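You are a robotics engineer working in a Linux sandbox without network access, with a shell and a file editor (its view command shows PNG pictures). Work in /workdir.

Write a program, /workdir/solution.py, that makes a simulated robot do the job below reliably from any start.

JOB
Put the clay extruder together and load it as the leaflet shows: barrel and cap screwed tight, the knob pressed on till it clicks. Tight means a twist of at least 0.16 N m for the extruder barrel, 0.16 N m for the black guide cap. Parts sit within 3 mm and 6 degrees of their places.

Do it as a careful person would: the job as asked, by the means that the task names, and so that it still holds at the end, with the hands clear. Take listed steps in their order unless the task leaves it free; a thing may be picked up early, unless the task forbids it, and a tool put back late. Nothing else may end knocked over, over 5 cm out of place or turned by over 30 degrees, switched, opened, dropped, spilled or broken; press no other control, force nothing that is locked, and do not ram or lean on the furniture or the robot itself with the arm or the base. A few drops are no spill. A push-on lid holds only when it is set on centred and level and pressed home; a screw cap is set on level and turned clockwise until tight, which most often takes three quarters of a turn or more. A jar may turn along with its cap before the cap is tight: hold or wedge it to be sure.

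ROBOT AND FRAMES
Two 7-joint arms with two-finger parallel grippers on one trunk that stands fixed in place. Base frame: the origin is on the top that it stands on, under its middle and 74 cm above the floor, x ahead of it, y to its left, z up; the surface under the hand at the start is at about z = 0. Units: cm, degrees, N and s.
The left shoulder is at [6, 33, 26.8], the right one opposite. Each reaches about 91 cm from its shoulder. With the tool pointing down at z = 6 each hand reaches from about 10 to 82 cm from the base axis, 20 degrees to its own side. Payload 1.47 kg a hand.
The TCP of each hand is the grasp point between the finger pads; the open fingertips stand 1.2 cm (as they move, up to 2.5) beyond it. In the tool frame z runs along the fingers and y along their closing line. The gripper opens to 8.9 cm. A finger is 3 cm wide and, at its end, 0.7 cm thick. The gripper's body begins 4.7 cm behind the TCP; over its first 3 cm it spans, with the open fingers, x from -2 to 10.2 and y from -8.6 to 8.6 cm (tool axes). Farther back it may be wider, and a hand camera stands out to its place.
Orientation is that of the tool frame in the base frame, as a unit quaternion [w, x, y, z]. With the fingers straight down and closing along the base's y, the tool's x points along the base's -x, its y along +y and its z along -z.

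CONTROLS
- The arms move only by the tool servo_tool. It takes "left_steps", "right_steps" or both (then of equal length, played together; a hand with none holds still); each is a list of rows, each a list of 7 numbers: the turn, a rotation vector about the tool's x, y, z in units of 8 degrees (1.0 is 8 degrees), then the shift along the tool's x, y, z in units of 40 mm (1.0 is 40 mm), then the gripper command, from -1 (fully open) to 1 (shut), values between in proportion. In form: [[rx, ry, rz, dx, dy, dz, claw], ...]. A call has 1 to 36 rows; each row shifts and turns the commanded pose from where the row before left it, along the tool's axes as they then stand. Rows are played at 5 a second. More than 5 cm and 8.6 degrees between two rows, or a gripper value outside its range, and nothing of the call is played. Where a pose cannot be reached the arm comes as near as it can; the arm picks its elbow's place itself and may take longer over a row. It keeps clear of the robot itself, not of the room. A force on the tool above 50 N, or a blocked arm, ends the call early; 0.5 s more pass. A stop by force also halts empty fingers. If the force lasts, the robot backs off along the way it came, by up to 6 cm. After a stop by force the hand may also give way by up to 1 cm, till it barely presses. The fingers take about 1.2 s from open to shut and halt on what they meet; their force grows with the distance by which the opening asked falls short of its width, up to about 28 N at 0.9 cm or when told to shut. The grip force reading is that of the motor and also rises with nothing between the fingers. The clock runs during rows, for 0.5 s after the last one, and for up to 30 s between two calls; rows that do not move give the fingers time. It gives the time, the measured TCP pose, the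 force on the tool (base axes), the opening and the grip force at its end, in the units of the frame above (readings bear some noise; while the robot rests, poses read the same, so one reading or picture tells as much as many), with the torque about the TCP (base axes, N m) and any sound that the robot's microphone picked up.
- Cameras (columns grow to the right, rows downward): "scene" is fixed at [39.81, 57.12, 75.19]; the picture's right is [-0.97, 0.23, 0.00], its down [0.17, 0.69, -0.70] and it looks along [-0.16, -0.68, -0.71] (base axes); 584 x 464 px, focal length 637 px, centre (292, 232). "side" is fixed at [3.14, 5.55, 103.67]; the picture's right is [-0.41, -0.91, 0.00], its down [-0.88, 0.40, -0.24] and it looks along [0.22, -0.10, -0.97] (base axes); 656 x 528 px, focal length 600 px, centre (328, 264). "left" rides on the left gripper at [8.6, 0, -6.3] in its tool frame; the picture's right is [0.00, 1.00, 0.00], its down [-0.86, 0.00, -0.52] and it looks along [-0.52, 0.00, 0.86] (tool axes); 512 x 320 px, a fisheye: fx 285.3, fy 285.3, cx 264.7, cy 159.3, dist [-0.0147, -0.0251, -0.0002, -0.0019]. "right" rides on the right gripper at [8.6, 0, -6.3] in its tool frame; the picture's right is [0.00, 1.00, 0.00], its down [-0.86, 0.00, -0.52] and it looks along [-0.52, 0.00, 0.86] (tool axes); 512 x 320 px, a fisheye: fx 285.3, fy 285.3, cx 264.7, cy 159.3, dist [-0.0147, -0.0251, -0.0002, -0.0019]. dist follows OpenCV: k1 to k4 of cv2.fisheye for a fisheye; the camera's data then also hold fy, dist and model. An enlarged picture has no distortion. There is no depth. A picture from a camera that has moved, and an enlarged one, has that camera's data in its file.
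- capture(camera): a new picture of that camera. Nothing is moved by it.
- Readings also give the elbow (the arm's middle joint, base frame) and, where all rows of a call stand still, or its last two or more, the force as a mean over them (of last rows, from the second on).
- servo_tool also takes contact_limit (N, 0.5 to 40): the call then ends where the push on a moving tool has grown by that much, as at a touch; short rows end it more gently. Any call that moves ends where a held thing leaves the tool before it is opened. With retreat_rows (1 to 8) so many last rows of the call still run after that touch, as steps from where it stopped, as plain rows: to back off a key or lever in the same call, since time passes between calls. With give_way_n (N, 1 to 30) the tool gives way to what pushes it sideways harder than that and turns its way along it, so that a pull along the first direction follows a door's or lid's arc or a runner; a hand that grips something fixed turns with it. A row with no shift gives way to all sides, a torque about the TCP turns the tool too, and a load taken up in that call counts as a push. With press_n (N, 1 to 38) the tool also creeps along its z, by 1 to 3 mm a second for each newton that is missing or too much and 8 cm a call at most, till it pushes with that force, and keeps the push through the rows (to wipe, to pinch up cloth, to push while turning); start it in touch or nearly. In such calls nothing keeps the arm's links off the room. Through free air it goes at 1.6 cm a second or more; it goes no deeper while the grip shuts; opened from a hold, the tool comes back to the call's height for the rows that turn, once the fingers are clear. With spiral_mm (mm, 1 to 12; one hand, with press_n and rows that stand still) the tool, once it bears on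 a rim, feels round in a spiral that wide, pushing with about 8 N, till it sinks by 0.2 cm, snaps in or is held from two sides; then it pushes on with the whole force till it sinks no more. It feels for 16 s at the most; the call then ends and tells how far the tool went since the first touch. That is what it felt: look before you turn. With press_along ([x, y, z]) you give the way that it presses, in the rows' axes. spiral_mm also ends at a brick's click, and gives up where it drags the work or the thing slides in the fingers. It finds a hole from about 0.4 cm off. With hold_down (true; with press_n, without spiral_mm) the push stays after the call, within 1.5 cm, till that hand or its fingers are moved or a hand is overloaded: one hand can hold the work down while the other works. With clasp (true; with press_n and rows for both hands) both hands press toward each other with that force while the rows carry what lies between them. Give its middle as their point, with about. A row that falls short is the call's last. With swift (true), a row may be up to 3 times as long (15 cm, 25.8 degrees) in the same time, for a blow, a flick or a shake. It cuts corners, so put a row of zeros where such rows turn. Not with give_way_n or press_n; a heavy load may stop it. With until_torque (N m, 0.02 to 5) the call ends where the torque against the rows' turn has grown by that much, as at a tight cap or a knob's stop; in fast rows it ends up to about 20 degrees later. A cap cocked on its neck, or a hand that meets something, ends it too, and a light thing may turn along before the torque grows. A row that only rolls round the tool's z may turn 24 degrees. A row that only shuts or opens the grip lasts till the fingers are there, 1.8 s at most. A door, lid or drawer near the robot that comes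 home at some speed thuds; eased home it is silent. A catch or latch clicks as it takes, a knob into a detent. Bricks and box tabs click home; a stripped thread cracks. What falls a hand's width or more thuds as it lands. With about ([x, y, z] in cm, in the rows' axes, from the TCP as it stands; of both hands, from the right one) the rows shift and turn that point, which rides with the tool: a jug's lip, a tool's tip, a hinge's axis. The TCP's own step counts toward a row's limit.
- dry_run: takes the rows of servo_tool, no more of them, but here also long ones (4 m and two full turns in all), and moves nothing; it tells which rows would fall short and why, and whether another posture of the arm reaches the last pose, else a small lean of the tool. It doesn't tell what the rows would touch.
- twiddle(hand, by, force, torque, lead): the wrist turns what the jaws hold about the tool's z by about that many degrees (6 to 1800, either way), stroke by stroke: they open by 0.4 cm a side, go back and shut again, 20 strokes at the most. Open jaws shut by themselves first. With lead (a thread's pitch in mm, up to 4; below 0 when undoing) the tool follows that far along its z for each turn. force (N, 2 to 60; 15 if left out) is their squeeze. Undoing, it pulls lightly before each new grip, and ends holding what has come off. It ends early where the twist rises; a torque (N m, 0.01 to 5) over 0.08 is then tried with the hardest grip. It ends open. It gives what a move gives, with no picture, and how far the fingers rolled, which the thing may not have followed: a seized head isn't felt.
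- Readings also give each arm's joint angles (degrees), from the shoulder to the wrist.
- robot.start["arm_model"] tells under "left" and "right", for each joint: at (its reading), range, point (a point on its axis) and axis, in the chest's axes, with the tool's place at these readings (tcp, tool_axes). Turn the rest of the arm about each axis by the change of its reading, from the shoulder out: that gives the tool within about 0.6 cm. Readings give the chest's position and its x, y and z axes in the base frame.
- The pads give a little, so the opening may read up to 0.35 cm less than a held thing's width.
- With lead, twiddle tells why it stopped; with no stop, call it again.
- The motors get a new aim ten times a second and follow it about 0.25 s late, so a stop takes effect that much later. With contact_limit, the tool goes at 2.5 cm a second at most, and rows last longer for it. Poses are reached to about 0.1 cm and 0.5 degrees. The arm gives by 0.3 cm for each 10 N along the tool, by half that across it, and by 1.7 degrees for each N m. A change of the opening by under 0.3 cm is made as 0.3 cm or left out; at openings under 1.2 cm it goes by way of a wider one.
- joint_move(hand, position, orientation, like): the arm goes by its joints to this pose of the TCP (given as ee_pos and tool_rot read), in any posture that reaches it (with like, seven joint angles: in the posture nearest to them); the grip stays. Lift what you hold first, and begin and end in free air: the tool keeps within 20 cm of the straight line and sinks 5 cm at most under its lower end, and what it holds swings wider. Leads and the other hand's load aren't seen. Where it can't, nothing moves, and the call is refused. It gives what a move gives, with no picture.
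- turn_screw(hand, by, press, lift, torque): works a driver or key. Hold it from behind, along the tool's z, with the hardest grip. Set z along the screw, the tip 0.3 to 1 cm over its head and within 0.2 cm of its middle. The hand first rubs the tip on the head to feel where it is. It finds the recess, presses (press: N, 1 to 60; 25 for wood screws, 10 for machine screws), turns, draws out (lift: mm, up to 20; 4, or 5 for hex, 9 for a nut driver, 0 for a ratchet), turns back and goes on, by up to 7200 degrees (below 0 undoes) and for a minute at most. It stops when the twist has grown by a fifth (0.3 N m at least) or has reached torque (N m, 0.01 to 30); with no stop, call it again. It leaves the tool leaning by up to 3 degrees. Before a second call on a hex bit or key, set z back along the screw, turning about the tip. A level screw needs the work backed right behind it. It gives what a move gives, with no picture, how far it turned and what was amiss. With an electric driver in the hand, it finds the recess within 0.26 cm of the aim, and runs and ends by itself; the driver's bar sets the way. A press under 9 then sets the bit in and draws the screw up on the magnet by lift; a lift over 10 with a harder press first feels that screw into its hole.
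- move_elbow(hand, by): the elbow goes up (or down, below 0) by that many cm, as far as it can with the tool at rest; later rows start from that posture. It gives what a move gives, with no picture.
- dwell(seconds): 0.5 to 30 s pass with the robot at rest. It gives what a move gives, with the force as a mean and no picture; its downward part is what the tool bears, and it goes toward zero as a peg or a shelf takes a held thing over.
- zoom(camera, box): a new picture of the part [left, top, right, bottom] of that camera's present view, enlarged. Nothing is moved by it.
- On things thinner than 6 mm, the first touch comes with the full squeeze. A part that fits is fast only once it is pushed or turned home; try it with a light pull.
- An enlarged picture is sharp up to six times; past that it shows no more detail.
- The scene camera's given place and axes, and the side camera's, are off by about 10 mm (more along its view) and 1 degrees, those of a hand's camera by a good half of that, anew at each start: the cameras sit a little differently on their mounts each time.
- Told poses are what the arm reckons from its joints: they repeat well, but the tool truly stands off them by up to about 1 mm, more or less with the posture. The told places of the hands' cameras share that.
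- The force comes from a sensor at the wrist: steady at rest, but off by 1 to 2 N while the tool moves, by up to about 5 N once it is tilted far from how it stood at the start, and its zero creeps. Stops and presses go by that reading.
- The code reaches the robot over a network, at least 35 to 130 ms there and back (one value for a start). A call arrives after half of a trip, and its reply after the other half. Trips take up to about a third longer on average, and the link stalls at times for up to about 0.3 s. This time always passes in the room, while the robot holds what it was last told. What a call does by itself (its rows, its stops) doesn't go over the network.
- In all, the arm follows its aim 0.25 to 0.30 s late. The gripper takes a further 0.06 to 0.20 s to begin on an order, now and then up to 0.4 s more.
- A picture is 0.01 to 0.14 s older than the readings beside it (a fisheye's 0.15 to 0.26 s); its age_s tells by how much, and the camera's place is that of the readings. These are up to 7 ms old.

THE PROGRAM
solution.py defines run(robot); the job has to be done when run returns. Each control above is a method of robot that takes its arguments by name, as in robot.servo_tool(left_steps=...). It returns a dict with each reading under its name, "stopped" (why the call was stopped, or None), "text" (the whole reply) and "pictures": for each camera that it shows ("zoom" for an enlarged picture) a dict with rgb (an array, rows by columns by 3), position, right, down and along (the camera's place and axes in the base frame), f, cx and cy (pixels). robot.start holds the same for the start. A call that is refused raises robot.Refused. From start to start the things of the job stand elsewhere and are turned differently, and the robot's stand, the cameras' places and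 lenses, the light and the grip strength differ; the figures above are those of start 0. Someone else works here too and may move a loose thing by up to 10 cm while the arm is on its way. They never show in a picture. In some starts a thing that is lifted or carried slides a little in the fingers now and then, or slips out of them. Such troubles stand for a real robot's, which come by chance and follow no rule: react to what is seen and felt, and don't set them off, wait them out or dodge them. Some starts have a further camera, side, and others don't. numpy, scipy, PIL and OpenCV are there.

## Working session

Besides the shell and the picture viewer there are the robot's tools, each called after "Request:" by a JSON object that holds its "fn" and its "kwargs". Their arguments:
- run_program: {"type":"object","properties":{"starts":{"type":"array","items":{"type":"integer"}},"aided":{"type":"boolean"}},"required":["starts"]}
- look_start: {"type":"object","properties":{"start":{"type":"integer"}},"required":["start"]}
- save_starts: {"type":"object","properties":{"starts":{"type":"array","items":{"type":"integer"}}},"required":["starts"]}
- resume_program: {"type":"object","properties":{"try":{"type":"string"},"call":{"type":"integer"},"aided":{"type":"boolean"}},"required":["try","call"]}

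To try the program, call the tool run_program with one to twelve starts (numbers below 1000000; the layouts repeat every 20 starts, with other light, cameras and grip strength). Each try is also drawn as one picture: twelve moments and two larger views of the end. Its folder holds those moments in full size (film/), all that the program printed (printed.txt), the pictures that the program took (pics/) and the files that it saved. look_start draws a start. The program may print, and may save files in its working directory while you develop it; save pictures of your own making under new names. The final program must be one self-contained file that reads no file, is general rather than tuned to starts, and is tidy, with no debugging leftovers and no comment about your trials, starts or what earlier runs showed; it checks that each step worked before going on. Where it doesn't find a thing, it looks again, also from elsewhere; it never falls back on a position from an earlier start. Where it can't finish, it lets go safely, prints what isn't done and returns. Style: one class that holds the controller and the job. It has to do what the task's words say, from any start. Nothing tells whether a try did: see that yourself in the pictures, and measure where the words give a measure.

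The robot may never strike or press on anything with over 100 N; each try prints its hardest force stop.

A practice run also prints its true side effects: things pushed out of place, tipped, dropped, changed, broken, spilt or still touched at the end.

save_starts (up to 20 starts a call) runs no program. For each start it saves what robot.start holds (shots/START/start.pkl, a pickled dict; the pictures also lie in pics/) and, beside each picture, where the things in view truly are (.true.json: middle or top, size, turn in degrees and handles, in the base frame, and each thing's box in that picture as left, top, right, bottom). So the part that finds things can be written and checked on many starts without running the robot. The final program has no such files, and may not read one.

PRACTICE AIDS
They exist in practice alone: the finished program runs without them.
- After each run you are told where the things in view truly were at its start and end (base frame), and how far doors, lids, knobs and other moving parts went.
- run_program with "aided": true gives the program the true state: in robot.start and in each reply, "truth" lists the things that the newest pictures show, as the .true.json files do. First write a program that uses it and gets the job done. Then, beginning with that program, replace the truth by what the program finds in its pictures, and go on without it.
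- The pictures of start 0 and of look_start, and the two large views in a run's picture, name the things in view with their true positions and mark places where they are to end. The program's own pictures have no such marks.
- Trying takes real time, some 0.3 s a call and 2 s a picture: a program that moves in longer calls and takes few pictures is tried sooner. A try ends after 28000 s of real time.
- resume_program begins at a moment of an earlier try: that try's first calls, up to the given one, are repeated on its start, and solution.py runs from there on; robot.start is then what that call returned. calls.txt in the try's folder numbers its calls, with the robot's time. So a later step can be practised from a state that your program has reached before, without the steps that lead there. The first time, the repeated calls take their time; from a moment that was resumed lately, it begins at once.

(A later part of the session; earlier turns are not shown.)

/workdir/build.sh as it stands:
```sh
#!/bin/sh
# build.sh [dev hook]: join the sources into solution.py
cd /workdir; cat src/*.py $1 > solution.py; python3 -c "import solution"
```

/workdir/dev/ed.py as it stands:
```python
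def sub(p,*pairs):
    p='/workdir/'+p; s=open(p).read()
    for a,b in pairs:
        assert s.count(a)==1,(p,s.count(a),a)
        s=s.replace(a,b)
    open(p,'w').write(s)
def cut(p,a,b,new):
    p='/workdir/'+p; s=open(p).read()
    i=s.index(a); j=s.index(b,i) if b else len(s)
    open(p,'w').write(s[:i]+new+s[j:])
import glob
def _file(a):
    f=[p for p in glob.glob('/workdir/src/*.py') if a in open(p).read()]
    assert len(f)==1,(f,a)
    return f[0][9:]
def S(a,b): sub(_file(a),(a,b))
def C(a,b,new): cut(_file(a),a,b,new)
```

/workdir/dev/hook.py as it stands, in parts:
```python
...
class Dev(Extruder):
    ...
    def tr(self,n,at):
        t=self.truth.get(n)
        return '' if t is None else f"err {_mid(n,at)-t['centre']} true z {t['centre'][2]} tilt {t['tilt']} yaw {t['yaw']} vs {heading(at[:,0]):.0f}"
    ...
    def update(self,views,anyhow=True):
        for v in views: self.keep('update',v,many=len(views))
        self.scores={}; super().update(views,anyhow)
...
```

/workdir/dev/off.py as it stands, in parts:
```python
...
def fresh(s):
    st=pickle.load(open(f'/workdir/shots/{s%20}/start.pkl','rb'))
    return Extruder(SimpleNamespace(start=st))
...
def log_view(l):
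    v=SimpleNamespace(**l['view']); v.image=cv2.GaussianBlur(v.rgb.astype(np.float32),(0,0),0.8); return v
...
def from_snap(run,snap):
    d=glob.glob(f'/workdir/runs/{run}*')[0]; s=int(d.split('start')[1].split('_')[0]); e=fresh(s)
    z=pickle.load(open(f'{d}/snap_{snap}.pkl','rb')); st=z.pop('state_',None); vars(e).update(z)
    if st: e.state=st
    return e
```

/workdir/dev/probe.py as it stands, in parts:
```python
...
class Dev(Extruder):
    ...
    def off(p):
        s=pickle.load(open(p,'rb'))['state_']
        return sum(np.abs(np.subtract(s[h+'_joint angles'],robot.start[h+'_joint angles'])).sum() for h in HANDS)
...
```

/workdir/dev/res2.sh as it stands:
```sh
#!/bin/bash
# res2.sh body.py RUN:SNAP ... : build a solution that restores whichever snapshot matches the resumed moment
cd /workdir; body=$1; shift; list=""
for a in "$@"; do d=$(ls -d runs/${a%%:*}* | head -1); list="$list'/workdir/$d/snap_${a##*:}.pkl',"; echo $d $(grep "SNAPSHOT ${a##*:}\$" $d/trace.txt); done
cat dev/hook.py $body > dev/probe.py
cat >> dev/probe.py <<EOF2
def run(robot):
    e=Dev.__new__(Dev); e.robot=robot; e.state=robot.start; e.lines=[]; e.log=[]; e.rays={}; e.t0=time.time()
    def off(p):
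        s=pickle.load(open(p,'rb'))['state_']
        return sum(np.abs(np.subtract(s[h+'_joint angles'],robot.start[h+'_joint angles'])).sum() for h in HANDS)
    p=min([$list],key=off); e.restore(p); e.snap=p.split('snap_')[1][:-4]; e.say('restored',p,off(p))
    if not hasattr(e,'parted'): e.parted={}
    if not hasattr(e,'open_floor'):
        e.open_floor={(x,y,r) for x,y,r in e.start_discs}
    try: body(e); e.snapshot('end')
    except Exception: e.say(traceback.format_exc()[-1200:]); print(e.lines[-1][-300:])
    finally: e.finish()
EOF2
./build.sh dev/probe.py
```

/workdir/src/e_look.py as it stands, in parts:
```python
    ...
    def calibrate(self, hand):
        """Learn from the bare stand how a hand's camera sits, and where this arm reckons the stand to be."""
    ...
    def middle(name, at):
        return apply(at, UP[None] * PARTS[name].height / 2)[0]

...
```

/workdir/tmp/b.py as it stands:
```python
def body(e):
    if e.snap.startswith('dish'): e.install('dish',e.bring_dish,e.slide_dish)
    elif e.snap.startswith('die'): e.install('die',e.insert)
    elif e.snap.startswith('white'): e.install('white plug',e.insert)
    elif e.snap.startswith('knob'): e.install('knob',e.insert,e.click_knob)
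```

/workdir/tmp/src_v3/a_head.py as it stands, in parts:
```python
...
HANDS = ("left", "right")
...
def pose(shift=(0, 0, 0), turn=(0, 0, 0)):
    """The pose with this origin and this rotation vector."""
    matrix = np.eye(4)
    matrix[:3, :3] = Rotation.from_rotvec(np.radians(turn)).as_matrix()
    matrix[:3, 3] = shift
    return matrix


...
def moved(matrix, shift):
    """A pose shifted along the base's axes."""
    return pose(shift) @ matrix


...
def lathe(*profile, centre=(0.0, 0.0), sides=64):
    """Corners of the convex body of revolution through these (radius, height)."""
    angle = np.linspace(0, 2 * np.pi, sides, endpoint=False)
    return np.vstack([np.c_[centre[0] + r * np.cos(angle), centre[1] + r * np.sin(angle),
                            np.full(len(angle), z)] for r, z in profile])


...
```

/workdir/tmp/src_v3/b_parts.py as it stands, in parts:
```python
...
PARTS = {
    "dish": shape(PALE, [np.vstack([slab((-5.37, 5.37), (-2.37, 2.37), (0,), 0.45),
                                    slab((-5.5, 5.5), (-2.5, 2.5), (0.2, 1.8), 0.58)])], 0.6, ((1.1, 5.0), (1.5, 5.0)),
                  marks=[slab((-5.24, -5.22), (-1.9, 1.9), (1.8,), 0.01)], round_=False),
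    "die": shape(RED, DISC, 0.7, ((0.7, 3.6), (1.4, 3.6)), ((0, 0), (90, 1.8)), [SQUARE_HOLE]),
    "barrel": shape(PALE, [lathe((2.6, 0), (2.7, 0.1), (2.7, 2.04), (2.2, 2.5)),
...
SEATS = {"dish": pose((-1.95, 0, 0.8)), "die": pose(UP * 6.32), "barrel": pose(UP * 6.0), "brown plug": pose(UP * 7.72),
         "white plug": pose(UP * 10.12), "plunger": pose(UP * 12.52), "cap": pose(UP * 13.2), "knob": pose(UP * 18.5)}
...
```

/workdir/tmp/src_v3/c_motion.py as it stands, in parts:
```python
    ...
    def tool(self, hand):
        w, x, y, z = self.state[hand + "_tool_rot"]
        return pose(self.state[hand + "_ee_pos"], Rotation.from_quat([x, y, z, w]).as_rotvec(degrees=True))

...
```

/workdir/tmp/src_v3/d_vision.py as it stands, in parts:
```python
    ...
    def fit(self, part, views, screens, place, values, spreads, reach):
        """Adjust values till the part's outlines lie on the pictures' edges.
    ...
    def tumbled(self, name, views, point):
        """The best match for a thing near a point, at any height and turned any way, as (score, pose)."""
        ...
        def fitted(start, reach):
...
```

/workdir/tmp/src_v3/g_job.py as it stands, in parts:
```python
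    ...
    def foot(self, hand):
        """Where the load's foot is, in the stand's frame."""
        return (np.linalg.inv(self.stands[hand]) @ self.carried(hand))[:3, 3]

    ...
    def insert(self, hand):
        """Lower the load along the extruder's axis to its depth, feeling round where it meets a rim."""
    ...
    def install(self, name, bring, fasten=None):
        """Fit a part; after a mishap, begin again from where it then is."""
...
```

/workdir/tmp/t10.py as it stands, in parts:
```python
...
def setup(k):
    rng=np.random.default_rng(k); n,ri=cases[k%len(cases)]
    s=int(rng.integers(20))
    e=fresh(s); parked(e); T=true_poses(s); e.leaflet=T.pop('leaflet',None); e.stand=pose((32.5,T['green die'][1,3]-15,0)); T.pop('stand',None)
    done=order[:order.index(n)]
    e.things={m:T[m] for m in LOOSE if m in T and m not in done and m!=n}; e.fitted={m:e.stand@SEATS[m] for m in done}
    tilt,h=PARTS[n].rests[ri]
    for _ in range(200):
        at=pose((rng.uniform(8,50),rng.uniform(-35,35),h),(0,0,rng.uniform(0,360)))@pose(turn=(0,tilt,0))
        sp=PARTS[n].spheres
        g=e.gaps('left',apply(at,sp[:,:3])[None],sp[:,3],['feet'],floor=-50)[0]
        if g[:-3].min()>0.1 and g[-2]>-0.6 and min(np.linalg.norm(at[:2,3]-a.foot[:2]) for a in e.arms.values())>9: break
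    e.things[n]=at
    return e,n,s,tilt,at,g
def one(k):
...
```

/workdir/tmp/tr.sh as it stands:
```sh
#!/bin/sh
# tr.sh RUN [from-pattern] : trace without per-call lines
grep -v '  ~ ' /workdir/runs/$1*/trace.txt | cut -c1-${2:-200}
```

View /workdir/tmp/a.png

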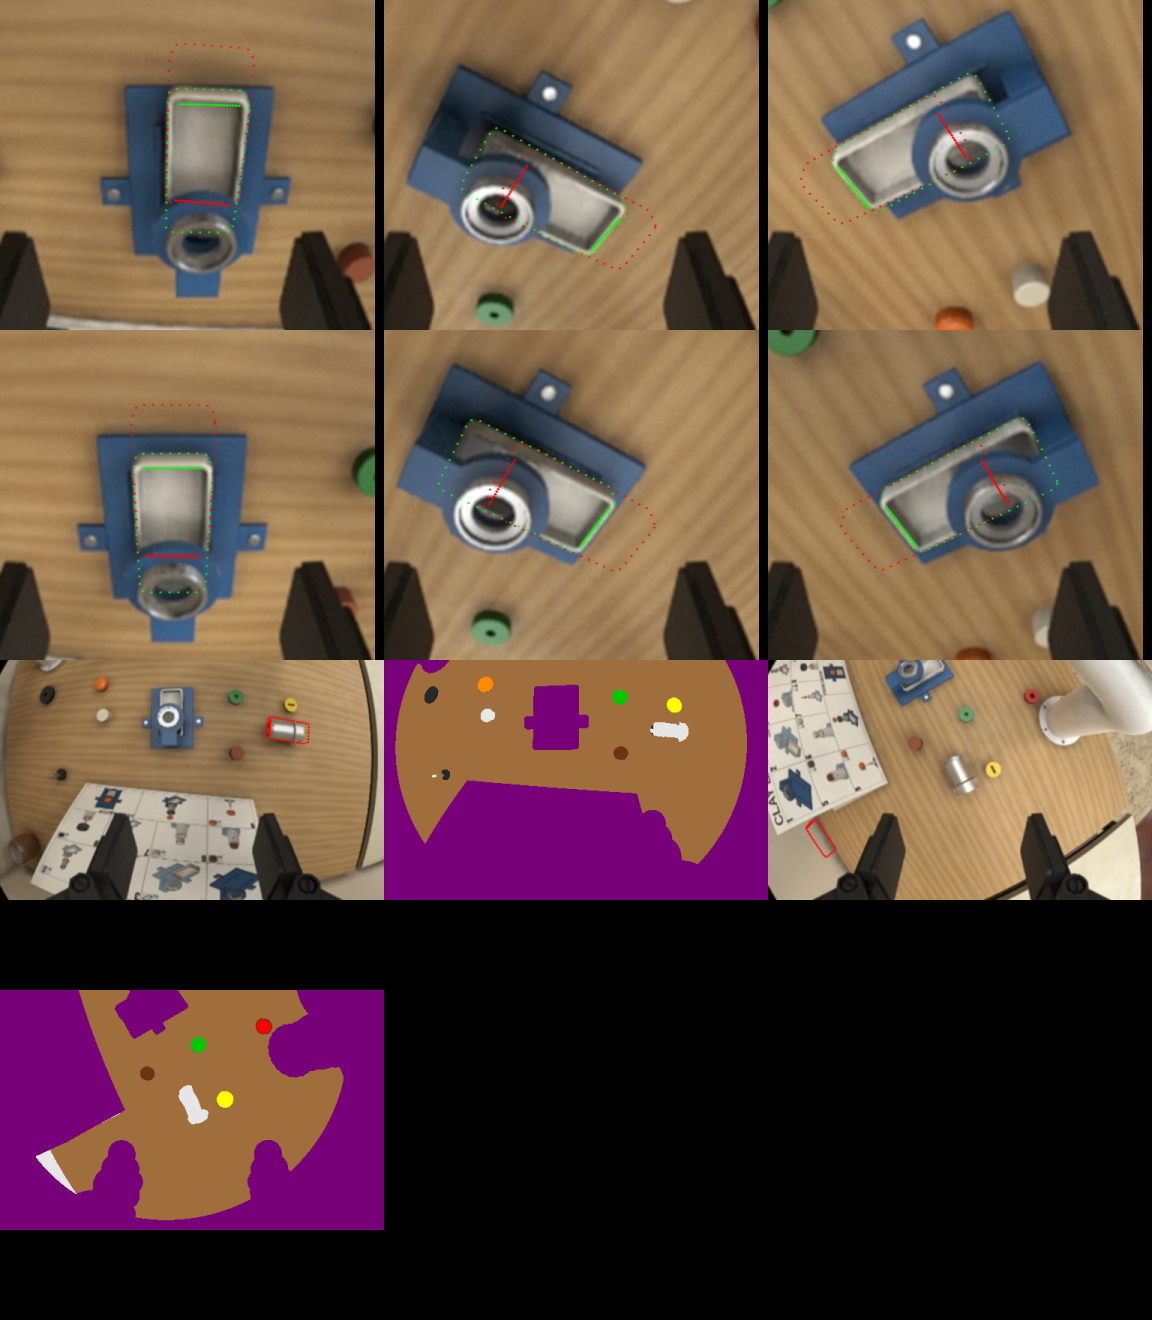

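```bash
cd /workdir && cat > tmp/e3.py <<'E'
import sys; sys.path.insert(0,'dev')
from ed import *
S('''        fits = sorted((fitted(start, 0.8) for start in starts), key=lambda fit: -fit[0])
        score, at =''','''        fits = sorted((fitted(start, 0.8) for start in starts), key=lambda fit: -fit[0])
        if name == "dish":  # its long sides fit wherever along them it stands
            fits += [fitted(at @ pose((shift, 0, 0), (0, 0, end)), 0.8)
                     for (_, at), shift, end in product(fits[:2], np.linspace(-4, 4, 8), (0, 180))]
            fits.sort(key=lambda fit: -fit[0])
        score, at =''')
S('''        self.open_floor = {(x, y, r + 2) for hand in HANDS for x, y, _, r in self.body(hand)}
        self.open_floor.update((*arm.foot[:2], 14) for arm in self.arms.values())''','''        self.own_floor = [(x, y, r + 2) for hand in HANDS for x, y, _, r in self.body(hand)]
        self.own_floor += [(*arm.foot[:2], 14) for arm in self.arms.values()]
        self.open_floor = {}''')
S('''    def room(self):
        """Half planes round the area that the robot and the things have shown to be free of walls."""
        self.open_floor.update((*at[:2, 3].round(), 16) for at in self.things.values())
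        ring = np.vstack([lathe((r, 0), centre=(x, y), sides=16)[:, :2] for x, y, r in self.open_floor])
''','''    def widen_room(self, margin):
        """Take it that no wall stands within this margin of the things as they now lie."""
        self.open_floor.update({(name, margin): (*at[:2, 3], margin) for name, at in self.things.items()})

    def room(self):
        """Half planes round the area that the robot and the things have shown to be free of walls."""
        discs = [*self.own_floor, *self.open_floor.values()]
        ring = np.vstack([lathe((r, 0), centre=(x, y), sides=16)[:, :2] for x, y, r in discs])
''')
S('''        self.update(views, anyhow=False)
        views += self.calibrate("left")''','''        self.update(views, anyhow=False)
        self.widen_room(16)
        views += self.calibrate("left")''')
S('''        self.things = {}
        self.update(views, anyhow=False)
''','''        self.things = {}
        self.update(views, anyhow=False)
        self.widen_room(16)
''')
S('''                self.things[name] = seen
                return
        self.things.pop(name, None)''','''                self.things[name] = seen
                self.widen_room(4)
                return
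        self.things.pop(name, None)''')
E
python3 tmp/e3.py && python3 - <<'E'
import re
s=open('/workdir/dev/off.py').read()
s=s.replace("    if st: e.state=st\n","    if st: e.state=st\n    if isinstance(e.open_floor,set): e.own_floor=list(e.open_floor); e.open_floor={}; e.widen_room(16)\n")
open('/workdir/dev/off.py','w').write(s)
s=open('/workdir/dev/res2.sh').read()
a=s.index("    if not hasattr(e,'parted')"); b=s.index("    try: body(e)")
s=s[:a]+"    if isinstance(e.open_floor,set): e.own_floor=list(e.open_floor); e.open_floor={}; e.widen_room(16)\n"+s[b:]
open('/workdir/dev/res2.sh','w').write(s)
for f in ('tmp/t10.py','tmp/t2.py','tmp/t9.py'):
    s=open('/workdir/'+f).read()
    s=s.replace("    e.things[n]=at\n","    e.widen_room(16); e.things[n]=at; e.widen_room(4)\n").replace("    tilt,h=PARTS[n].rests[ri]\n","    tilt,h=PARTS[n].rests[ri]; e.open_floor={(m,16):(*T[m][:2,3],16) for m in T}\n")
    open('/workdir/'+f,'w').write(s)
E
cat tmp/p2.py; cat > tmp/p10.py <<'E'
import sys; sys.path.insert(0,'dev')
from off import *
import itertools
for d in sorted(glob.glob('runs/0[2-5]*/log.pkl')):
    L=[l for l in pickle.load(open(d,'rb')) if l['tag']=='pinned' and l['name']=='dish' and 'call' in l]
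    if not L: continue
    e=fresh(int(d.split('start')[1].split('/')[0].split('_')[0])); e.busy='left'
    for c,G in itertools.groupby(L,key=lambda l:l['call']):
        G=list(G); l=G[0]
        if len(G)<2: continue
        e.mounts,e.things,e.fitted,e.stand,e.leaflet=l['mounts'],l['things'],l['fitted'],l['stand'],l['leaflet']
        t=time.time(); q,at=e.tumbled('dish',[log_view(g) for g in G],l['point']); tr=l['truth']['dish']
        print(d[5:16],c,f'q {q:.2f}',e.middle('dish',at)-tr['centre'],'was',e.middle('dish',l['at'])-tr['centre'],tr['centre'],tr['tilt'],f'{time.time()-t:.0f}s',flush=True)
E
timeout 560 python3 tmp/p10.py
```

```text
import sys; sys.path.insert(0,'dev')
from off import *
P=pickle.load(open('tmp/pinned.pkl','rb'))
NM={'die':'die'}
for k,(d,ls) in enumerate(P):
    if k%2!=int(sys.argv[1]): continue
    s=int(d.split('start')[1]); e=fresh(s); l=ls[0]; e.mounts=l['mounts']; e.stand=l['stand']; e.leaflet=l['leaflet']; e.busy='left'
    e.fitted=l['fitted']; n=l['name']
    names=[n]+([m for m in ('white plug','brown plug','cap','plunger','knob','barrel','die') if m!=n and m not in e.fitted] if k in() else [])
    for m in names:
        e.things={a:b for a,b in l['things'].items() if a!=m or m==n}; t=time.time()
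        q,at=e.tumbled(m,[log_view(x) for x in ls],l['point'])
        tr=l['truth'].get(m); err=np.linalg.norm(e.middle(m,at)-tr['centre']) if tr else -1
        print(k,s,m,f'q {q:.2f} err {err:.1f} mid',e.middle(m,at),f'{time.time()-t:.0f}s',flush=True)
034_start66 132 q 0.86 [-0.    0.02  0.03] was [ 0.27 -0.01  0.06] [29.4, 10.2, 1.3] 10 10s
036_start68 129 q 0.87 [ 0.07 -0.02  0.02] was [0.35 0.06 0.04] [28.8, 8.7, 1.4] 10 10s
045_start76 106 q 0.84 [-0.1  -0.34  0.09] was [-0.1  -0.34  0.09] [46.6, 42.2, 0.9] 0 10s
045_start76 132 q 0.78 [-0.11 -0.28  0.08] was [-0.11 -0.28  0.08] [46.9, 43.0, 0.9] 0 9s
048_start76 168 q 0.97 [0.02 0.06 0.06] was [-2.83  0.12  0.09] [29.3, 6.3, 1.9] 5 12s
048_start76 200 q 0.87 [0.3  0.06 0.02] was [-3.41  0.06  0.06] [30.6, 6.0, 1.7] 0 11s
048_start76 219 q 0.86 [-0.01  0.04  0.05] was [-3.44  0.02  0.1 ] [30.6, 6.0, 1.7] 0 11s
048_start76 238 q 0.88 [0.01 0.04 0.04] was [-3.37  0.03  0.09] [30.6, 6.0, 1.7] 0 11s
048_start76 257 q 0.93 [ 0.    0.04 -0.01] was [-3.37  0.03  0.06] [30.6, 6.0, 1.7] 0 11s
048_start76 276 q 0.89 [-0.    0.05 -0.01] was [-3.34  0.05  0.06] [30.6, 6.0, 1.7] 0 11s
048_start76 339 q 0.82 [-0.01  0.05 -0.03] was [-3.74  0.02  0.02] [30.6, 6.0, 1.7] 0 10s
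```

```bash
cd /workdir && dev/res2.sh tmp/b.py 045_start76:dish3_held
```

```text
runs/045_start76 [142 243s] SNAPSHOT dish3_held
```

Request:
{"fn": "resume_program", "kwargs": {"try": "045_start76", "call": 142, "aided": true}}

```text
start 76: the program ran to its end; ended at 276 s after 20 calls; force stops 0; side effects: none; picture: runs/052_start76/film.png
truly, at the start (base frame, cm): catch dish middle [46.4, 40.5, 0.9], turned 164.0 degrees; red die middle [10.3, 24.4, 0.7], turned -19.0 degrees; brown clay plug middle [39.9, 20.9, 1.2], turned 81.0 degrees; white clay plug middle [30.1, -11.0, 1.2], turned -76.0 degrees; plunger middle [44.4, -24.9, 3.4], turned 102.0 degrees; extruder barrel middle [34.5, 32.2, 2.5], turned -94.0 degrees; black guide cap middle [20.9, -32.0, 0.8], turned -10.0 degrees; orange palm knob middle [21.5, -12.6, 1.1], turned -131.0 degrees; green die middle [26.5, 21.0, 0.7], turned -90.0 degrees; yellow die middle [27.5, 35.0, 0.7], turned -90.0 degrees; clay extruder leaflet middle [58.4, 3.4, 13.3], turned -96.0 degrees
truly, at the end (base frame, cm): catch dish middle [30.5, 6.0, 1.7], turned -90.0 degrees; red die middle [10.3, 24.4, 0.7], turned -19.0 degrees; brown clay plug middle [39.9, 20.9, 1.2], turned 81.0 degrees; white clay plug middle [30.1, -11.0, 1.2], turned -76.0 degrees; plunger middle [44.4, -24.9, 3.4], turned 102.0 degrees; extruder barrel middle [34.5, 32.2, 2.5], turned -94.0 degrees; black guide cap middle [20.9, -32.0, 0.8], turned -10.0 degrees; orange palm knob middle [21.5, -12.6, 1.1], turned -131.0 degrees; green die middle [26.5, 21.0, 0.7], turned -90.0 degrees; clay extruder leaflet middle [58.4, 3.4, 13.3], turned -96.0 degrees; yellow die middle [27.5, 35.0, 0.7], turned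 -90.0 degrees
```

```bash
cd /workdir && sh tmp/tr.sh 052 170; sh tmp/tr.sh 045_start70 170 | grep -E "DROP|LANDED|TROUBLE|MOVED"
```

```text
[142 243s] restored /workdir/runs/045_start76/snap_dish3_held.pkl 0.10000000000000009
[142 243s] SNAPSHOT dish4
[142 243s] SNAPSHOT dish4_held
[147 251s] feel dish q 0.53 0.53 open 5.01 d [-0.02  0.    0.33] [0.  3.4 0. ] mid [-3.67 -0.01  2.27] err [ 0.04 -0.    0.09] true z 9.8 tilt 5 yaw -90.0 vs -0
[150 256s] feel dish q 0.61 0.61 open 5.01 d [-0. -0.  0.] [-0. -0.  0.] mid [-3.67 -0.01  2.28] err [ 0.03 -0.07 -0.  ] true z 2.7 tilt 2 yaw -90.0 vs 0
[152 260s] feel dish q 0.64 0.64 open 5.01 d [0. 0. 0.] [-0.  0.  0.] mid [-3.67 -0.01  2.28] err [ 0.1   0.04 -0.01] true z 2.7 tilt 2 yaw -90.0 vs 0
[154 262s] feel dish q 0.74 0.74 open 5.01 d [ 0.  0. -0.] [0. 0. 0.] mid [-3.67 -0.01  2.28] err [0.09 0.01 0.04] true z 2.4 tilt 2 yaw -90.0 vs 0
[156 266s] sink left [0.08 0.01 0.73] foot [-2.66  0.01  0.95] F [-0.2, 0.1, 0.6] [0.02, -0.05, 0.02]
[159 272s] sink left [-0.46 -0.    0.02] foot [-1.8  -0.02  1.06] F [-0.7, -0.1, 0.3] [-0.01, 0.04, -0.03]
[162 276s] inspect dish q 0.72 err [0.06 0.02 0.09] true z 1.7 tilt 0 yaw -90.0 vs 0
[162 276s] check dish [-1.89 -0.01  0.89] [ 0.  -1.1  0.1]
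[162 276s] SNAPSHOT end
[162 276s] real 20s
[146 253s] DROP barrel from [ 2.59 24.52 10.82] up 0.92
[146 253s] TROUBLE the left arm was stopped: stopped: test drop
[152 267s] LANDED barrel [ 0.21 14.96  2.5 ] base [32.7, 11.0, 2.5] tilt 95
[152 267s] MOVED green die 0.68 [26.5  11.15  0.  ] -> [21.81  8.82  0.  ] err [0.01 0.12 0.  ] true z 0.7 tilt 0 yaw -149.0 vs -0
[172 328s] DROP barrel from [ 2.19 18.64 11.  ] up -0.09
[172 328s] TROUBLE the left hand was stopped: test drop
[178 342s] LANDED barrel [10.12 24.45  2.5 ] base [42.6, 20.5, 2.5] tilt 95
[275 639s] TROUBLE the left hand was stopped in row 6 (left hand): the held thing left the tool; the commanded pose is now the measured one
[307 698s] TROUBLE the white plug is not under the hand
[347 771s] DROP white plug from [  1.39 -11.79  18.22] up 1.0
[347 771s] TROUBLE the left arm was stopped: stopped: test drop
[353 779s] LANDED white plug [  1.29 -11.84   1.2 ] base [33.8, -15.8, 1.2] tilt 0
[396 860s] DROP plunger from [ 3.66 -5.63 16.1 ] up 1.0
[396 860s] TROUBLE the right arm was stopped: stopped: test drop
[402 869s] LANDED plunger [  3.59 -11.44   1.1 ] base [36.1, -15.4, 1.1] tilt 102
[439 971s] TROUBLE the right hand was stopped in row 9 (right hand): the held thing left the tool; the commanded pose is now the measured one
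```

```bash
cd /workdir && sed -n '1,2p;14,16p' runs/048_start76/calls.txt; cat > tmp/b2.py <<'E'
def body(e):
    h='left'; e.n=156; e.loads[h]=None; e.aims[h]=e.tool(h); e.claws[h]=-0.53
    e.parted['dish']=e.stand@moved(SEATS['dish'],(-1.2,-1.4,1.0))
    e.install('dish',e.bring_dish,e.slide_dish)
E
dev/res2.sh tmp/b2.py 045_start76:dish3_held; grep -n "^156 " runs/048_start76/calls.txt
```

```text
1 1.0 s servo_tool
2 2.0 s servo_tool
14 18.8 s zoom
15 21.2 s joint_move
16 22.2 s dwell
runs/045_start76 [142 243s] SNAPSHOT dish3_held
156:156 271.6 s servo_tool
```

Request:
{"fn": "resume_program", "kwargs": {"try": "048_start76", "call": 156, "aided": true}}

```text
start 76: the program ran to its end; ended at 332 s after 33 calls; force stops 0; side effects: none; picture: runs/053_start76/film.png
truly, at the start (base frame, cm): catch dish middle [46.4, 40.5, 0.9], turned 164.0 degrees; red die middle [10.3, 24.4, 0.7], turned -19.0 degrees; brown clay plug middle [39.9, 20.9, 1.2], turned 81.0 degrees; white clay plug middle [30.1, -11.0, 1.2], turned -76.0 degrees; plunger middle [44.4, -24.9, 3.4], turned 102.0 degrees; extruder barrel middle [34.5, 32.2, 2.5], turned -94.0 degrees; black guide cap middle [20.9, -32.0, 0.8], turned -10.0 degrees; orange palm knob middle [21.5, -12.6, 1.1], turned -131.0 degrees; green die middle [26.5, 21.0, 0.7], turned -90.0 degrees; yellow die middle [27.5, 35.0, 0.7], turned -90.0 degrees; clay extruder leaflet middle [58.4, 3.4, 13.3], turned -96.0 degrees
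truly, at the end (base frame, cm): catch dish middle [30.6, 6.1, 1.7], turned -90.0 degrees; red die middle [10.3, 24.4, 0.7], turned -19.0 degrees; brown clay plug middle [39.9, 20.9, 1.2], turned 81.0 degrees; white clay plug middle [30.1, -11.0, 1.2], turned -76.0 degrees; plunger middle [44.4, -24.9, 3.4], turned 102.0 degrees; extruder barrel middle [34.5, 32.2, 2.5], turned -94.0 degrees; black guide cap middle [20.9, -32.0, 0.8], turned -10.0 degrees; orange palm knob middle [21.5, -12.6, 1.1], turned -131.0 degrees; green die middle [26.5, 21.0, 0.7], turned -90.0 degrees; clay extruder leaflet middle [58.4, 3.4, 13.3], turned -96.0 degrees; yellow die middle [27.5, 35.0, 0.7], turned -90.0 degrees
```

```bash
cd /workdir && sh tmp/tr.sh 053 170
```

```text
[142 271s] restored /workdir/runs/045_start76/snap_dish3_held.pkl 302.2
[168 286s] pinned dish [29.33  4.61  1.08] views 3 q 0.91 tilt 1 err [ 0.   -0.01  0.03] true z 1.7 tilt 0 yaw -90.0 vs 0
[172 308s] inspect dish q 0.67 err [ 0.03 -0.07  0.03] true z 1.7 tilt 0 yaw -90.0 vs 0
[177 314s] feel dish q 0.66 0.66 open 5.01 d [ 0.02 -0.01  0.01] [ 0.  -0.3 -0.1] mid [-3.63 -0.01  1.91] err [ 0.02 -0.07  0.08] true z 2.6 tilt 1 yaw -90.0 vs 0
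[179 316s] feel dish q 0.73 0.73 open 5.01 d [-0. -0.  0.] [ 0.1 -0.  -0.1] mid [-3.63 -0.01  1.91] err [ 0.04 -0.04  0.04] true z 2.7 tilt 1 yaw -90.0 vs 0
[181 318s] feel dish q 0.62 0.62 open 5.01 d [-0. -0.  0.] [ 0.   0.  -0.1] mid [-3.64 -0.02  1.91] err [-0.01 -0.01  0.07] true z 2.3 tilt 1 yaw -90.0 vs -0
[183 322s] sink left [ 0.03 -0.07  0.73] foot [-2.7  -0.07  0.95] F [0.0, 0.0, 0.5] [0.01, -0.02, 0.0]
[186 328s] sink left [-0.51  0.01 -0.01] foot [-1.86  0.    1.01] F [-0.9, -0.3, 0.4] [0.05, -0.05, -0.01]
[189 332s] inspect dish q 0.73 err [-0.08 -0.05  0.13] true z 1.7 tilt 0 yaw -90.0 vs -0
[189 332s] check dish [-1.94  0.02  0.93] [ 0.  -0.5 -0.1]
[189 332s] SNAPSHOT end
[189 332s] real 41s
```

```bash
cd /workdir && ./build.sh dev/hook.py
```

```text
(no output)
```

Request:
{"fn": "run_program", "kwargs": {"starts": [80,81,82,83,84,85,86,87,88,89], "aided": true}}

```text
start 80: the program ran to its end; ended at 792 s after 329 calls; force stops 0; side effects: none; picture: runs/054_start80/film.png
truly, at the start (base frame, cm): catch dish middle [37.3, 8.9, 0.9], turned -112.0 degrees; red die middle [13.4, -1.9, 0.7], turned 41.0 degrees; brown clay plug middle [44.9, -19.8, 1.2], turned -171.0 degrees; white clay plug middle [20.6, 2.8, 1.2], turned -40.0 degrees; plunger middle [38.3, -15.2, 3.4], turned 167.0 degrees; extruder barrel middle [6.5, 20.8, 2.5], turned -11.0 degrees; black guide cap middle [38.1, -28.6, 0.8], turned 108.0 degrees; orange palm knob middle [22.8, -42.7, 1.1], turned 57.0 degrees; green die middle [26.5, 11.0, 0.7], turned -90.0 degrees; clay extruder leaflet middle [61.1, -0.9, 13.3], turned -84.0 degrees; yellow die middle [27.5, 25.0, 0.7], turned -90.0 degrees
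truly, at the end (base frame, cm): catch dish middle [30.6, -3.8, 1.7], turned 90.0 degrees; red die middle [32.6, -4.0, 7.0], turned 90.0 degrees; brown clay plug middle [32.6, -3.9, 8.9], turned -151.0 degrees; white clay plug middle [32.4, -4.0, 11.3], turned -40.0 degrees; plunger middle [32.5, -4.0, 15.9], turned -178.0 degrees; extruder barrel middle [32.5, -4.0, 10.0], turned -8.0 degrees; black guide cap middle [32.5, -4.0, 14.0], turned 154.0 degrees; orange palm knob middle [32.5, -4.0, 19.6], turned 117.0 degrees
Once more: the dish is not under the hand.
The extruder is put together and loaded.

start 81: the program ran to its end; ended at 686 s after 296 calls; force stops 0; side effects: none; picture: runs/054_start81/film.png
truly, at the start (base frame, cm): catch dish middle [44.2, 23.3, 0.9], turned -174.0 degrees; red die middle [27.3, 0.2, 0.7], turned 161.0 degrees; brown clay plug middle [15.6, 4.2, 1.2], turned -47.0 degrees; white clay plug middle [23.2, -29.0, 1.2], turned -96.0 degrees; plunger middle [26.7, -19.3, 3.4], turned 105.0 degrees; extruder barrel middle [43.2, 2.9, 2.5], turned -91.0 degrees; black guide cap middle [41.3, -31.8, 0.8], turned 56.0 degrees; orange palm knob middle [42.0, -16.9, 1.1], turned -157.0 degrees; green die middle [26.5, 6.0, 0.7], turned -90.0 degrees; yellow die middle [27.5, 20.0, 0.7], turned -90.0 degrees; clay extruder leaflet middle [63.2, -13.5, 13.3], turned -94.0 degrees; stoneware crock middle [67.0, -58.0, 5.0], turned -90.0 degrees
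truly, at the end (base frame, cm): catch dish middle [30.6, -8.9, 1.7], turned 90.0 degrees; red die middle [32.5, -9.0, 7.0], turned 90.0 degrees; brown clay plug middle [32.6, -9.0, 8.9], turned -18.0 degrees; white clay plug middle [32.5, -8.9, 11.3], turned -48.0 degrees; plunger middle [32.5, -9.0, 15.9], turned 105.0 degrees; extruder barrel middle [32.5, -9.0, 10.0], turned -55.0 degrees; black guide cap middle [32.5, -9.0, 14.0], turned 78.0 degrees; orange palm knob middle [32.5, -9.0, 19.6], turned -97.0 degrees
Once more: the die is not under the hand.
The extruder is put together and loaded.

start 82: the program ran to its end; ended at 813 s after 349 calls; force stops 0; side effects: none; picture: runs/054_start82/film.png
truly, at the start (base frame, cm): catch dish middle [44.5, 31.7, 0.9], turned -19.0 degrees; red die middle [33.3, 5.3, 0.7], turned -33.0 degrees; brown clay plug middle [32.4, -38.7, 1.2], turned 87.0 degrees; white clay plug middle [43.1, -9.2, 1.2], turned -100.0 degrees; plunger middle [26.9, -41.7, 3.4], turned 102.0 degrees; extruder barrel middle [42.4, 16.8, 2.5], turned 5.0 degrees; black guide cap middle [34.8, -21.5, 0.8], turned -156.0 degrees; orange palm knob middle [17.0, -14.5, 1.1], turned 102.0 degrees; clay extruder leaflet middle [59.2, -1.1, 13.3], turned -90.0 degrees; green die middle [26.5, 6.0, 0.7], turned -90.0 degrees; yellow die middle [27.5, 20.0, 0.7], turned -90.0 degrees
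truly, at the end (base frame, cm): catch dish middle [30.6, -8.9, 1.7], turned 90.0 degrees; red die middle [32.5, -9.0, 7.0], turned 0.0 degrees; brown clay plug middle [32.5, -9.0, 8.9], turned 99.0 degrees; white clay plug middle [32.5, -9.0, 11.3], turned -55.0 degrees; plunger middle [32.5, -9.0, 15.9], turned 117.0 degrees; extruder barrel middle [32.5, -9.0, 10.0], turned -139.0 degrees; black guide cap middle [32.5, -9.0, 14.0], turned -137.0 degrees; orange palm knob middle [32.5, -9.0, 19.6], turned 102.0 degrees
Once more: the left hand was stopped in row 9 (left hand): the held thing left the tool; the commanded pose is now the measured one.
Once more: the cap is not under the hand.
The extruder is put together and loaded.

start 83: the program ran to its end; ended at 718 s after 302 calls; force stops 0; side effects: none; picture: runs/054_start83/film.png
truly, at the start (base frame, cm): catch dish middle [14.3, 20.1, 0.9], turned 22.0 degrees; red die middle [40.3, -4.5, 0.7], turned 89.0 degrees; brown clay plug middle [44.4, 12.9, 1.2], turned -22.0 degrees; white clay plug middle [21.6, -2.2, 1.2], turned 90.0 degrees; plunger middle [17.3, -10.9, 3.4], turned 125.0 degrees; extruder barrel middle [41.0, 31.2, 2.5], turned 0.0 degrees; black guide cap middle [12.6, 6.9, 0.8], turned -111.0 degrees; orange palm knob middle [42.1, -19.0, 1.1], turned -132.0 degrees; clay extruder leaflet middle [63.6, 7.0, 13.3], turned -89.0 degrees; green die middle [26.5, 21.0, 0.7], turned -90.0 degrees; yellow die middle [27.5, 35.0, 0.7], turned -90.0 degrees
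truly, at the end (base frame, cm): catch dish middle [30.6, 6.0, 1.7], turned -90.0 degrees; red die middle [32.5, 6.0, 7.0], turned 91.0 degrees; brown clay plug middle [32.6, 6.0, 8.9], turned -27.0 degrees; white clay plug middle [32.4, 6.0, 11.3], turned 62.0 degrees; plunger middle [32.5, 6.0, 15.9], turned 124.0 degrees; extruder barrel middle [32.5, 6.0, 10.0], turned -167.0 degrees; black guide cap middle [32.5, 6.0, 14.0], turned -88.0 degrees; orange palm knob middle [32.5, 6.0, 19.6], turned -117.0 degrees
The extruder is put together and loaded.

start 84: the program ran to its end; ended at 700 s after 301 calls; force stops 0; side effects: none; picture: runs/054_start84/film.png
truly, at the start (base frame, cm): catch dish middle [48.3, 29.0, 0.9], turned 101.0 degrees; red die middle [16.1, 10.4, 0.7], turned -37.0 degrees; brown clay plug middle [44.2, 2.0, 1.2], turned -145.0 degrees; white clay plug middle [43.4, -24.3, 1.2], turned -82.0 degrees; plunger middle [43.3, -5.4, 3.4], turned 16.0 degrees; extruder barrel middle [34.8, 16.4, 2.5], turned -118.0 degrees; black guide cap middle [22.9, -23.6, 0.8], turned 52.0 degrees; orange palm knob middle [44.4, -17.8, 1.1], turned 94.0 degrees; clay extruder leaflet middle [58.1, -6.7, 13.3], turned -90.0 degrees; green die middle [26.5, 16.0, 0.7], turned -90.0 degrees; yellow die middle [27.5, 30.0, 0.7], turned -90.0 degrees; stoneware crock middle [67.0, -48.0, 5.0], turned -90.0 degrees
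truly, at the end (base frame, cm): catch dish middle [30.6, 1.1, 1.7], turned -90.0 degrees; brown clay plug middle [32.5, 0.9, 8.9], turned 170.0 degrees; white clay plug middle [32.5, 1.1, 11.3], turned -134.0 degrees; plunger middle [32.5, 1.0, 15.9], turned 16.0 degrees; extruder barrel middle [32.5, 1.0, 10.0], turned -174.0 degrees; black guide cap middle [32.5, 1.0, 14.0], turned 72.0 degrees; orange palm knob middle [32.5, 1.0, 19.6], turned 93.0 degrees
Once more: the die is not under the hand.
The extruder is put together and loaded.

start 85: the program ran to its end; ended at 841 s after 346 calls; force stops 0; side effects: none; picture: runs/054_start85/film.png
truly, at the start (base frame, cm): catch dish middle [36.2, 27.9, 0.9], turned 153.0 degrees; red die middle [21.0, 11.0, 0.7], turned 100.0 degrees; brown clay plug middle [15.6, -26.4, 1.2], turned -179.0 degrees; white clay plug middle [31.2, -21.3, 1.2], turned -171.0 degrees; plunger middle [33.3, 18.4, 3.4], turned 88.0 degrees; extruder barrel middle [36.1, 41.8, 2.5], turned 92.0 degrees; black guide cap middle [30.2, -5.9, 0.8], turned 67.0 degrees; orange palm knob middle [40.6, -2.8, 1.1], turned -44.0 degrees; clay extruder leaflet middle [57.6, 13.6, 13.3], turned -88.0 degrees; yellow die middle [27.5, 35.0, 0.7], turned -90.0 degrees; green die middle [26.5, 21.0, 0.7], turned -90.0 degrees; stoneware crock middle [67.0, -43.0, 5.0], turned -90.0 degrees
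truly, at the end (base frame, cm): catch dish middle [30.6, 5.9, 1.7], turned 90.0 degrees; red die middle [32.5, 6.1, 7.0], turned 90.0 degrees; white clay plug middle [32.6, 6.0, 11.3], turned -170.0 degrees; plunger middle [32.5, 6.0, 15.9], turned 81.0 degrees; extruder barrel middle [32.5, 6.0, 10.0], turned -48.0 degrees; black guide cap middle [32.5, 6.0, 14.0], turned -156.0 degrees; orange palm knob middle [32.5, 6.0, 19.6], turned 45.0 degrees
Once more: the left hand was stopped in row 7 (left hand): the held thing left the tool; the commanded pose is now the measured one.
The extruder is put together and loaded.

start 86: the program ran to its end; ended at 849 s after 346 calls; force stops 0; side effects: none; picture: runs/054_start86/film.png
truly, at the start (base frame, cm): catch dish middle [41.9, 32.0, 0.9], turned 39.0 degrees; red die middle [21.3, -7.8, 0.7], turned -44.0 degrees; brown clay plug middle [17.4, 9.1, 1.2], turned 79.0 degrees; white clay plug middle [39.8, -18.0, 1.2], turned 106.0 degrees; plunger middle [42.9, 5.3, 3.4], turned 100.0 degrees; extruder barrel middle [18.8, 22.0, 2.5], turned -7.0 degrees; black guide cap middle [31.4, -23.9, 0.8], turned -149.0 degrees; orange palm knob middle [17.7, -20.9, 1.1], turned -60.0 degrees; clay extruder leaflet middle [61.8, -8.4, 13.3], turned -78.0 degrees; green die middle [26.5, 16.0, 0.7], turned -90.0 degrees; yellow die middle [27.5, 30.0, 0.7], turned -90.0 degrees
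truly, at the end (base frame, cm): catch dish middle [30.6, 1.0, 1.7], turned -90.0 degrees; red die middle [32.5, 1.1, 7.0], turned 0.0 degrees; brown clay plug middle [32.5, 1.0, 8.9], turned 84.0 degrees; white clay plug middle [32.5, 1.0, 11.3], turned 118.0 degrees; plunger middle [32.5, 1.0, 15.9], turned 115.0 degrees; extruder barrel middle [32.5, 1.0, 10.0], turned 179.0 degrees; black guide cap middle [32.5, 1.0, 14.0], turned -145.0 degrees; orange palm knob middle [32.5, 1.0, 19.6], turned -30.0 degrees
Once more: the left arm was stopped: stopped (left hand): the held thing left the tool; the commanded pose is now the measured one.
The extruder is put together and loaded.

start 87: the program ran to its end; ended at 854 s after 366 calls; force stops 0; side effects: none; picture: runs/054_start87/film.png
truly, at the start (base frame, cm): catch dish middle [26.4, 17.7, 0.9], turned 144.0 degrees; red die middle [11.2, -5.3, 0.7], turned 12.0 degrees; brown clay plug middle [42.5, -28.1, 1.2], turned -96.0 degrees; white clay plug middle [46.9, -42.7, 1.2], turned -115.0 degrees; plunger middle [47.7, -32.7, 3.4], turned -169.0 degrees; extruder barrel middle [24.6, -2.8, 2.5], turned 2.0 degrees; black guide cap middle [34.4, -48.8, 0.8], turned -43.0 degrees; orange palm knob middle [22.2, -41.4, 1.1], turned 27.0 degrees; clay extruder leaflet middle [55.0, 0.0, 13.3], turned -59.0 degrees; green die middle [18.0, -8.8, 0.7], turned -45.0 degrees; yellow die middle [8.8, 1.8, 0.7], turned -45.0 degrees
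truly, at the end (base frame, cm): catch dish middle [31.6, -16.6, 1.7], turned 135.0 degrees; red die middle [32.9, -15.3, 7.0], turned -45.0 degrees; brown clay plug middle [32.8, -15.2, 8.9], turned -64.0 degrees; white clay plug middle [32.9, -15.2, 11.3], turned -63.0 degrees; plunger middle [32.9, -15.2, 15.9], turned -124.0 degrees; extruder barrel middle [32.9, -15.2, 10.0], turned -74.0 degrees; black guide cap middle [32.9, -15.2, 14.0], turned 14.0 degrees; orange palm knob middle [32.9, -15.2, 19.6], turned 119.0 degrees
Once more: the right hand was stopped in row 6 (right hand): the held thing left the tool; the commanded pose is now the measured one.
Once more: the left hand was stopped in row 9 (left hand): the held thing left the tool; the commanded pose is now the measured one.
The extruder is put together and loaded.

start 88: the program ran to its end; ended at 751 s after 324 calls; force stops 0; side effects: none; picture: runs/054_start88/film.png
truly, at the start (base frame, cm): catch dish middle [46.0, 30.5, 0.9], turned -71.0 degrees; red die middle [17.0, 7.4, 0.7], turned -114.0 degrees; brown clay plug middle [17.6, -4.3, 1.2], turned 111.0 degrees; white clay plug middle [36.3, -29.1, 1.2], turned 13.0 degrees; plunger middle [18.9, -26.6, 3.4], turned -132.0 degrees; extruder barrel middle [39.9, -7.9, 2.5], turned -30.0 degrees; black guide cap middle [42.5, 7.7, 0.8], turned 113.0 degrees; orange palm knob middle [28.7, -11.4, 1.1], turned 28.0 degrees; clay extruder leaflet middle [60.3, -11.6, 13.3], turned -84.0 degrees; green die middle [26.5, 16.0, 0.7], turned -90.0 degrees; yellow die middle [27.5, 30.0, 0.7], turned -90.0 degrees
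truly, at the end (base frame, cm): catch dish middle [30.6, 1.0, 1.7], turned 90.0 degrees; red die middle [32.5, 0.9, 7.0], turned -180.0 degrees; brown clay plug middle [32.4, 1.0, 8.9], turned 101.0 degrees; white clay plug middle [32.4, 1.0, 11.3], turned 9.0 degrees; plunger middle [32.5, 1.0, 15.9], turned 153.0 degrees; extruder barrel middle [32.5, 1.0, 10.0], turned -172.0 degrees; black guide cap middle [32.5, 1.0, 14.0], turned 114.0 degrees; orange palm knob middle [32.5, 1.0, 19.6], turned 28.0 degrees
Once more: the dish is not under the hand.
The extruder is put together and loaded.

start 89: the program ran to its end; ended at 1067 s after 448 calls; force stops 0; side effects: none; picture: runs/054_start89/film.png
truly, at the start (base frame, cm): catch dish middle [22.7, 31.9, 0.9], turned 56.0 degrees; red die middle [36.9, -2.7, 0.7], turned -39.0 degrees; brown clay plug middle [11.3, 2.2, 1.2], turned 177.0 degrees; white clay plug middle [20.0, -36.9, 1.2], turned -168.0 degrees; plunger middle [35.3, -21.2, 3.4], turned -58.0 degrees; extruder barrel middle [36.3, 9.2, 2.5], turned 13.0 degrees; black guide cap middle [32.0, -32.1, 0.8], turned 46.0 degrees; orange palm knob middle [6.0, -15.8, 1.1], turned -138.0 degrees; clay extruder leaflet middle [56.7, -9.3, 13.3], turned -85.0 degrees; green die middle [21.5, 6.0, 0.7], turned -90.0 degrees; yellow die middle [22.5, 20.0, 0.7], turned -90.0 degrees
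truly, at the end (base frame, cm): catch dish middle [25.6, -9.1, 1.7], turned -90.0 degrees; red die middle [27.6, -9.0, 7.0], turned -90.0 degrees; brown clay plug middle [27.5, -9.0, 8.9], turned -93.0 degrees; white clay plug middle [27.5, -8.9, 11.3], turned -173.0 degrees; plunger middle [27.5, -9.0, 15.9], turned -57.0 degrees; extruder barrel middle [27.5, -9.0, 10.0], turned -171.0 degrees; black guide cap middle [27.5, -9.0, 14.0], turned 56.0 degrees; orange palm knob middle [27.5, -9.0, 19.6], turned -122.0 degrees
Once more: the die is not under the hand.
Once more: the barrel has slipped out.
Once more: the right arm was stopped: stopped (right hand): the held thing left the tool; the commanded pose is now the measured one.
The extruder is put together and loaded.
```

```bash
cd /workdir && grep -h "check dish" runs/054_start8*/trace.txt | cut -c1-100; sh tmp/tr.sh 054_start80 170 | grep -B14 "check dish" | head -20
```

```text
[121 213s] check dish [-1.89  0.1   0.89] [ 0.   0.3 -0.2]
[109 184s] check dish [-2.03  0.1   0.88] [0.2 0.2 0.1]
[116 202s] check dish [-2.11  0.08  0.89] [0.2 0.3 0.1]
[106 194s] check dish [-1.92 -0.    0.9 ] [-0.  -0.6 -0. ]
[112 188s] check dish [-1.89  0.06  0.87] [ 0.  -0.5 -0. ]
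[105 191s] check dish [-1.85 -0.01  0.85] [-0.   0.1 -0. ]
[113 201s] check dish [-1.95 -0.01  0.9 ] [-0.1 -0.6  0.1]
[110 189s] check dish [-1.94 -0.04  0.85] [ 0.3  0.2 -0. ]
[124 219s] check dish [-1.9   0.03  0.89] [ 0.1 -0.2  0.1]
[108 182s] check dish [-1.93 -0.04  0.9 ] [0.2 0.5 0.1]
[88 158s] SNAPSHOT dish2
[91 160s] MOVED dish 0.69 [37.44  8.81 -0.  ] -> [36.89 19.33  0.  ] err [0.39 0.53 0.  ] true z 0.9 tilt 0 yaw -107.0 vs 162
[91 160s] hover dish right cost 0.3 yaw -22 lean (0, 0, 0) hold 0 score 0.79 err [0.38 0.51 0.  ] true z 0.9 tilt 0 yaw -107.0 vs 162
[94 164s] hover dish right cost 0.4 yaw -18 lean (0, 0, 0) hold 0 score 0.85 err [ 0.21 -0.03  0.  ] true z 0.9 tilt 0 yaw -107.0 vs 162
[96 169s] inspect dish q 0.69 err [-0.06  0.07  0.01] true z 0.9 tilt 0 yaw -107.0 vs 163
[101 177s] feel dish q 0.65 0.65 open 5.0 d [ 0.    0.03 -0.01] [ 0.  -0.2 -0.1] mid [3.61 0.03 1.98] err [-0.07  0.07  0.09] true z 11.9 tilt 0 yaw -107.0 vs 163
[101 177s] SNAPSHOT dish2_held
[104 183s] feel dish q 0.53 0.53 open 5.0 d [-0.01 -0.   -0.  ] [-0.  0. -0.] mid [3.61 0.03 1.98] err [ 0.05 -0.03  0.08] true z 10.1 tilt 0 yaw 90.0 vs 0
[107 189s] feel dish q 0.60 0.60 open 5.0 d [ 0.    0.01 -0.03] [ 0.  -0.5 -0.1] mid [3.61 0.03 1.95] err [ 0.05 -0.09  0.1 ] true z 2.6 tilt 0 yaw 90.0 vs 0
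[109 193s] feel dish q 0.23 0.23 open 5.0 d [-0.03  0.   -0.04] [ 0.  -0.7 -0. ] mid [3.58 0.03 1.91] err [ 0.06 -0.03  0.07] true z 2.7 tilt 0 yaw 90.0 vs -0
[111 195s] feel dish q 0.30 0.30 open 5.0 d [ 0.13  0.   -0.36] [ 0.   4.4 -0. ] mid [3.71 0.03 1.56] err [ 0.12 -0.04  0.49] true z 2.3 tilt 1 yaw 90.0 vs -0
[113 200s] sink left [ 0.08 -0.07  0.94] foot [-2.55 -0.06  1.31] F [0.2, 0.4, 2.1] [-0.06, -0.13, 0.01]
[118 209s] sink left [-0.51 -0.02 -0.21] foot [-1.73  0.05  1.16] F [-0.6, 0.0, 0.3] [-0.08, 0.03, -0.03]
[121 213s] inspect dish q 0.60 err [ 0.03 -0.04  0.08] true z 1.7 tilt 0 yaw 90.0 vs -0
[121 213s] check dish [-1.89  0.1   0.89] [ 0.   0.3 -0.2]
```

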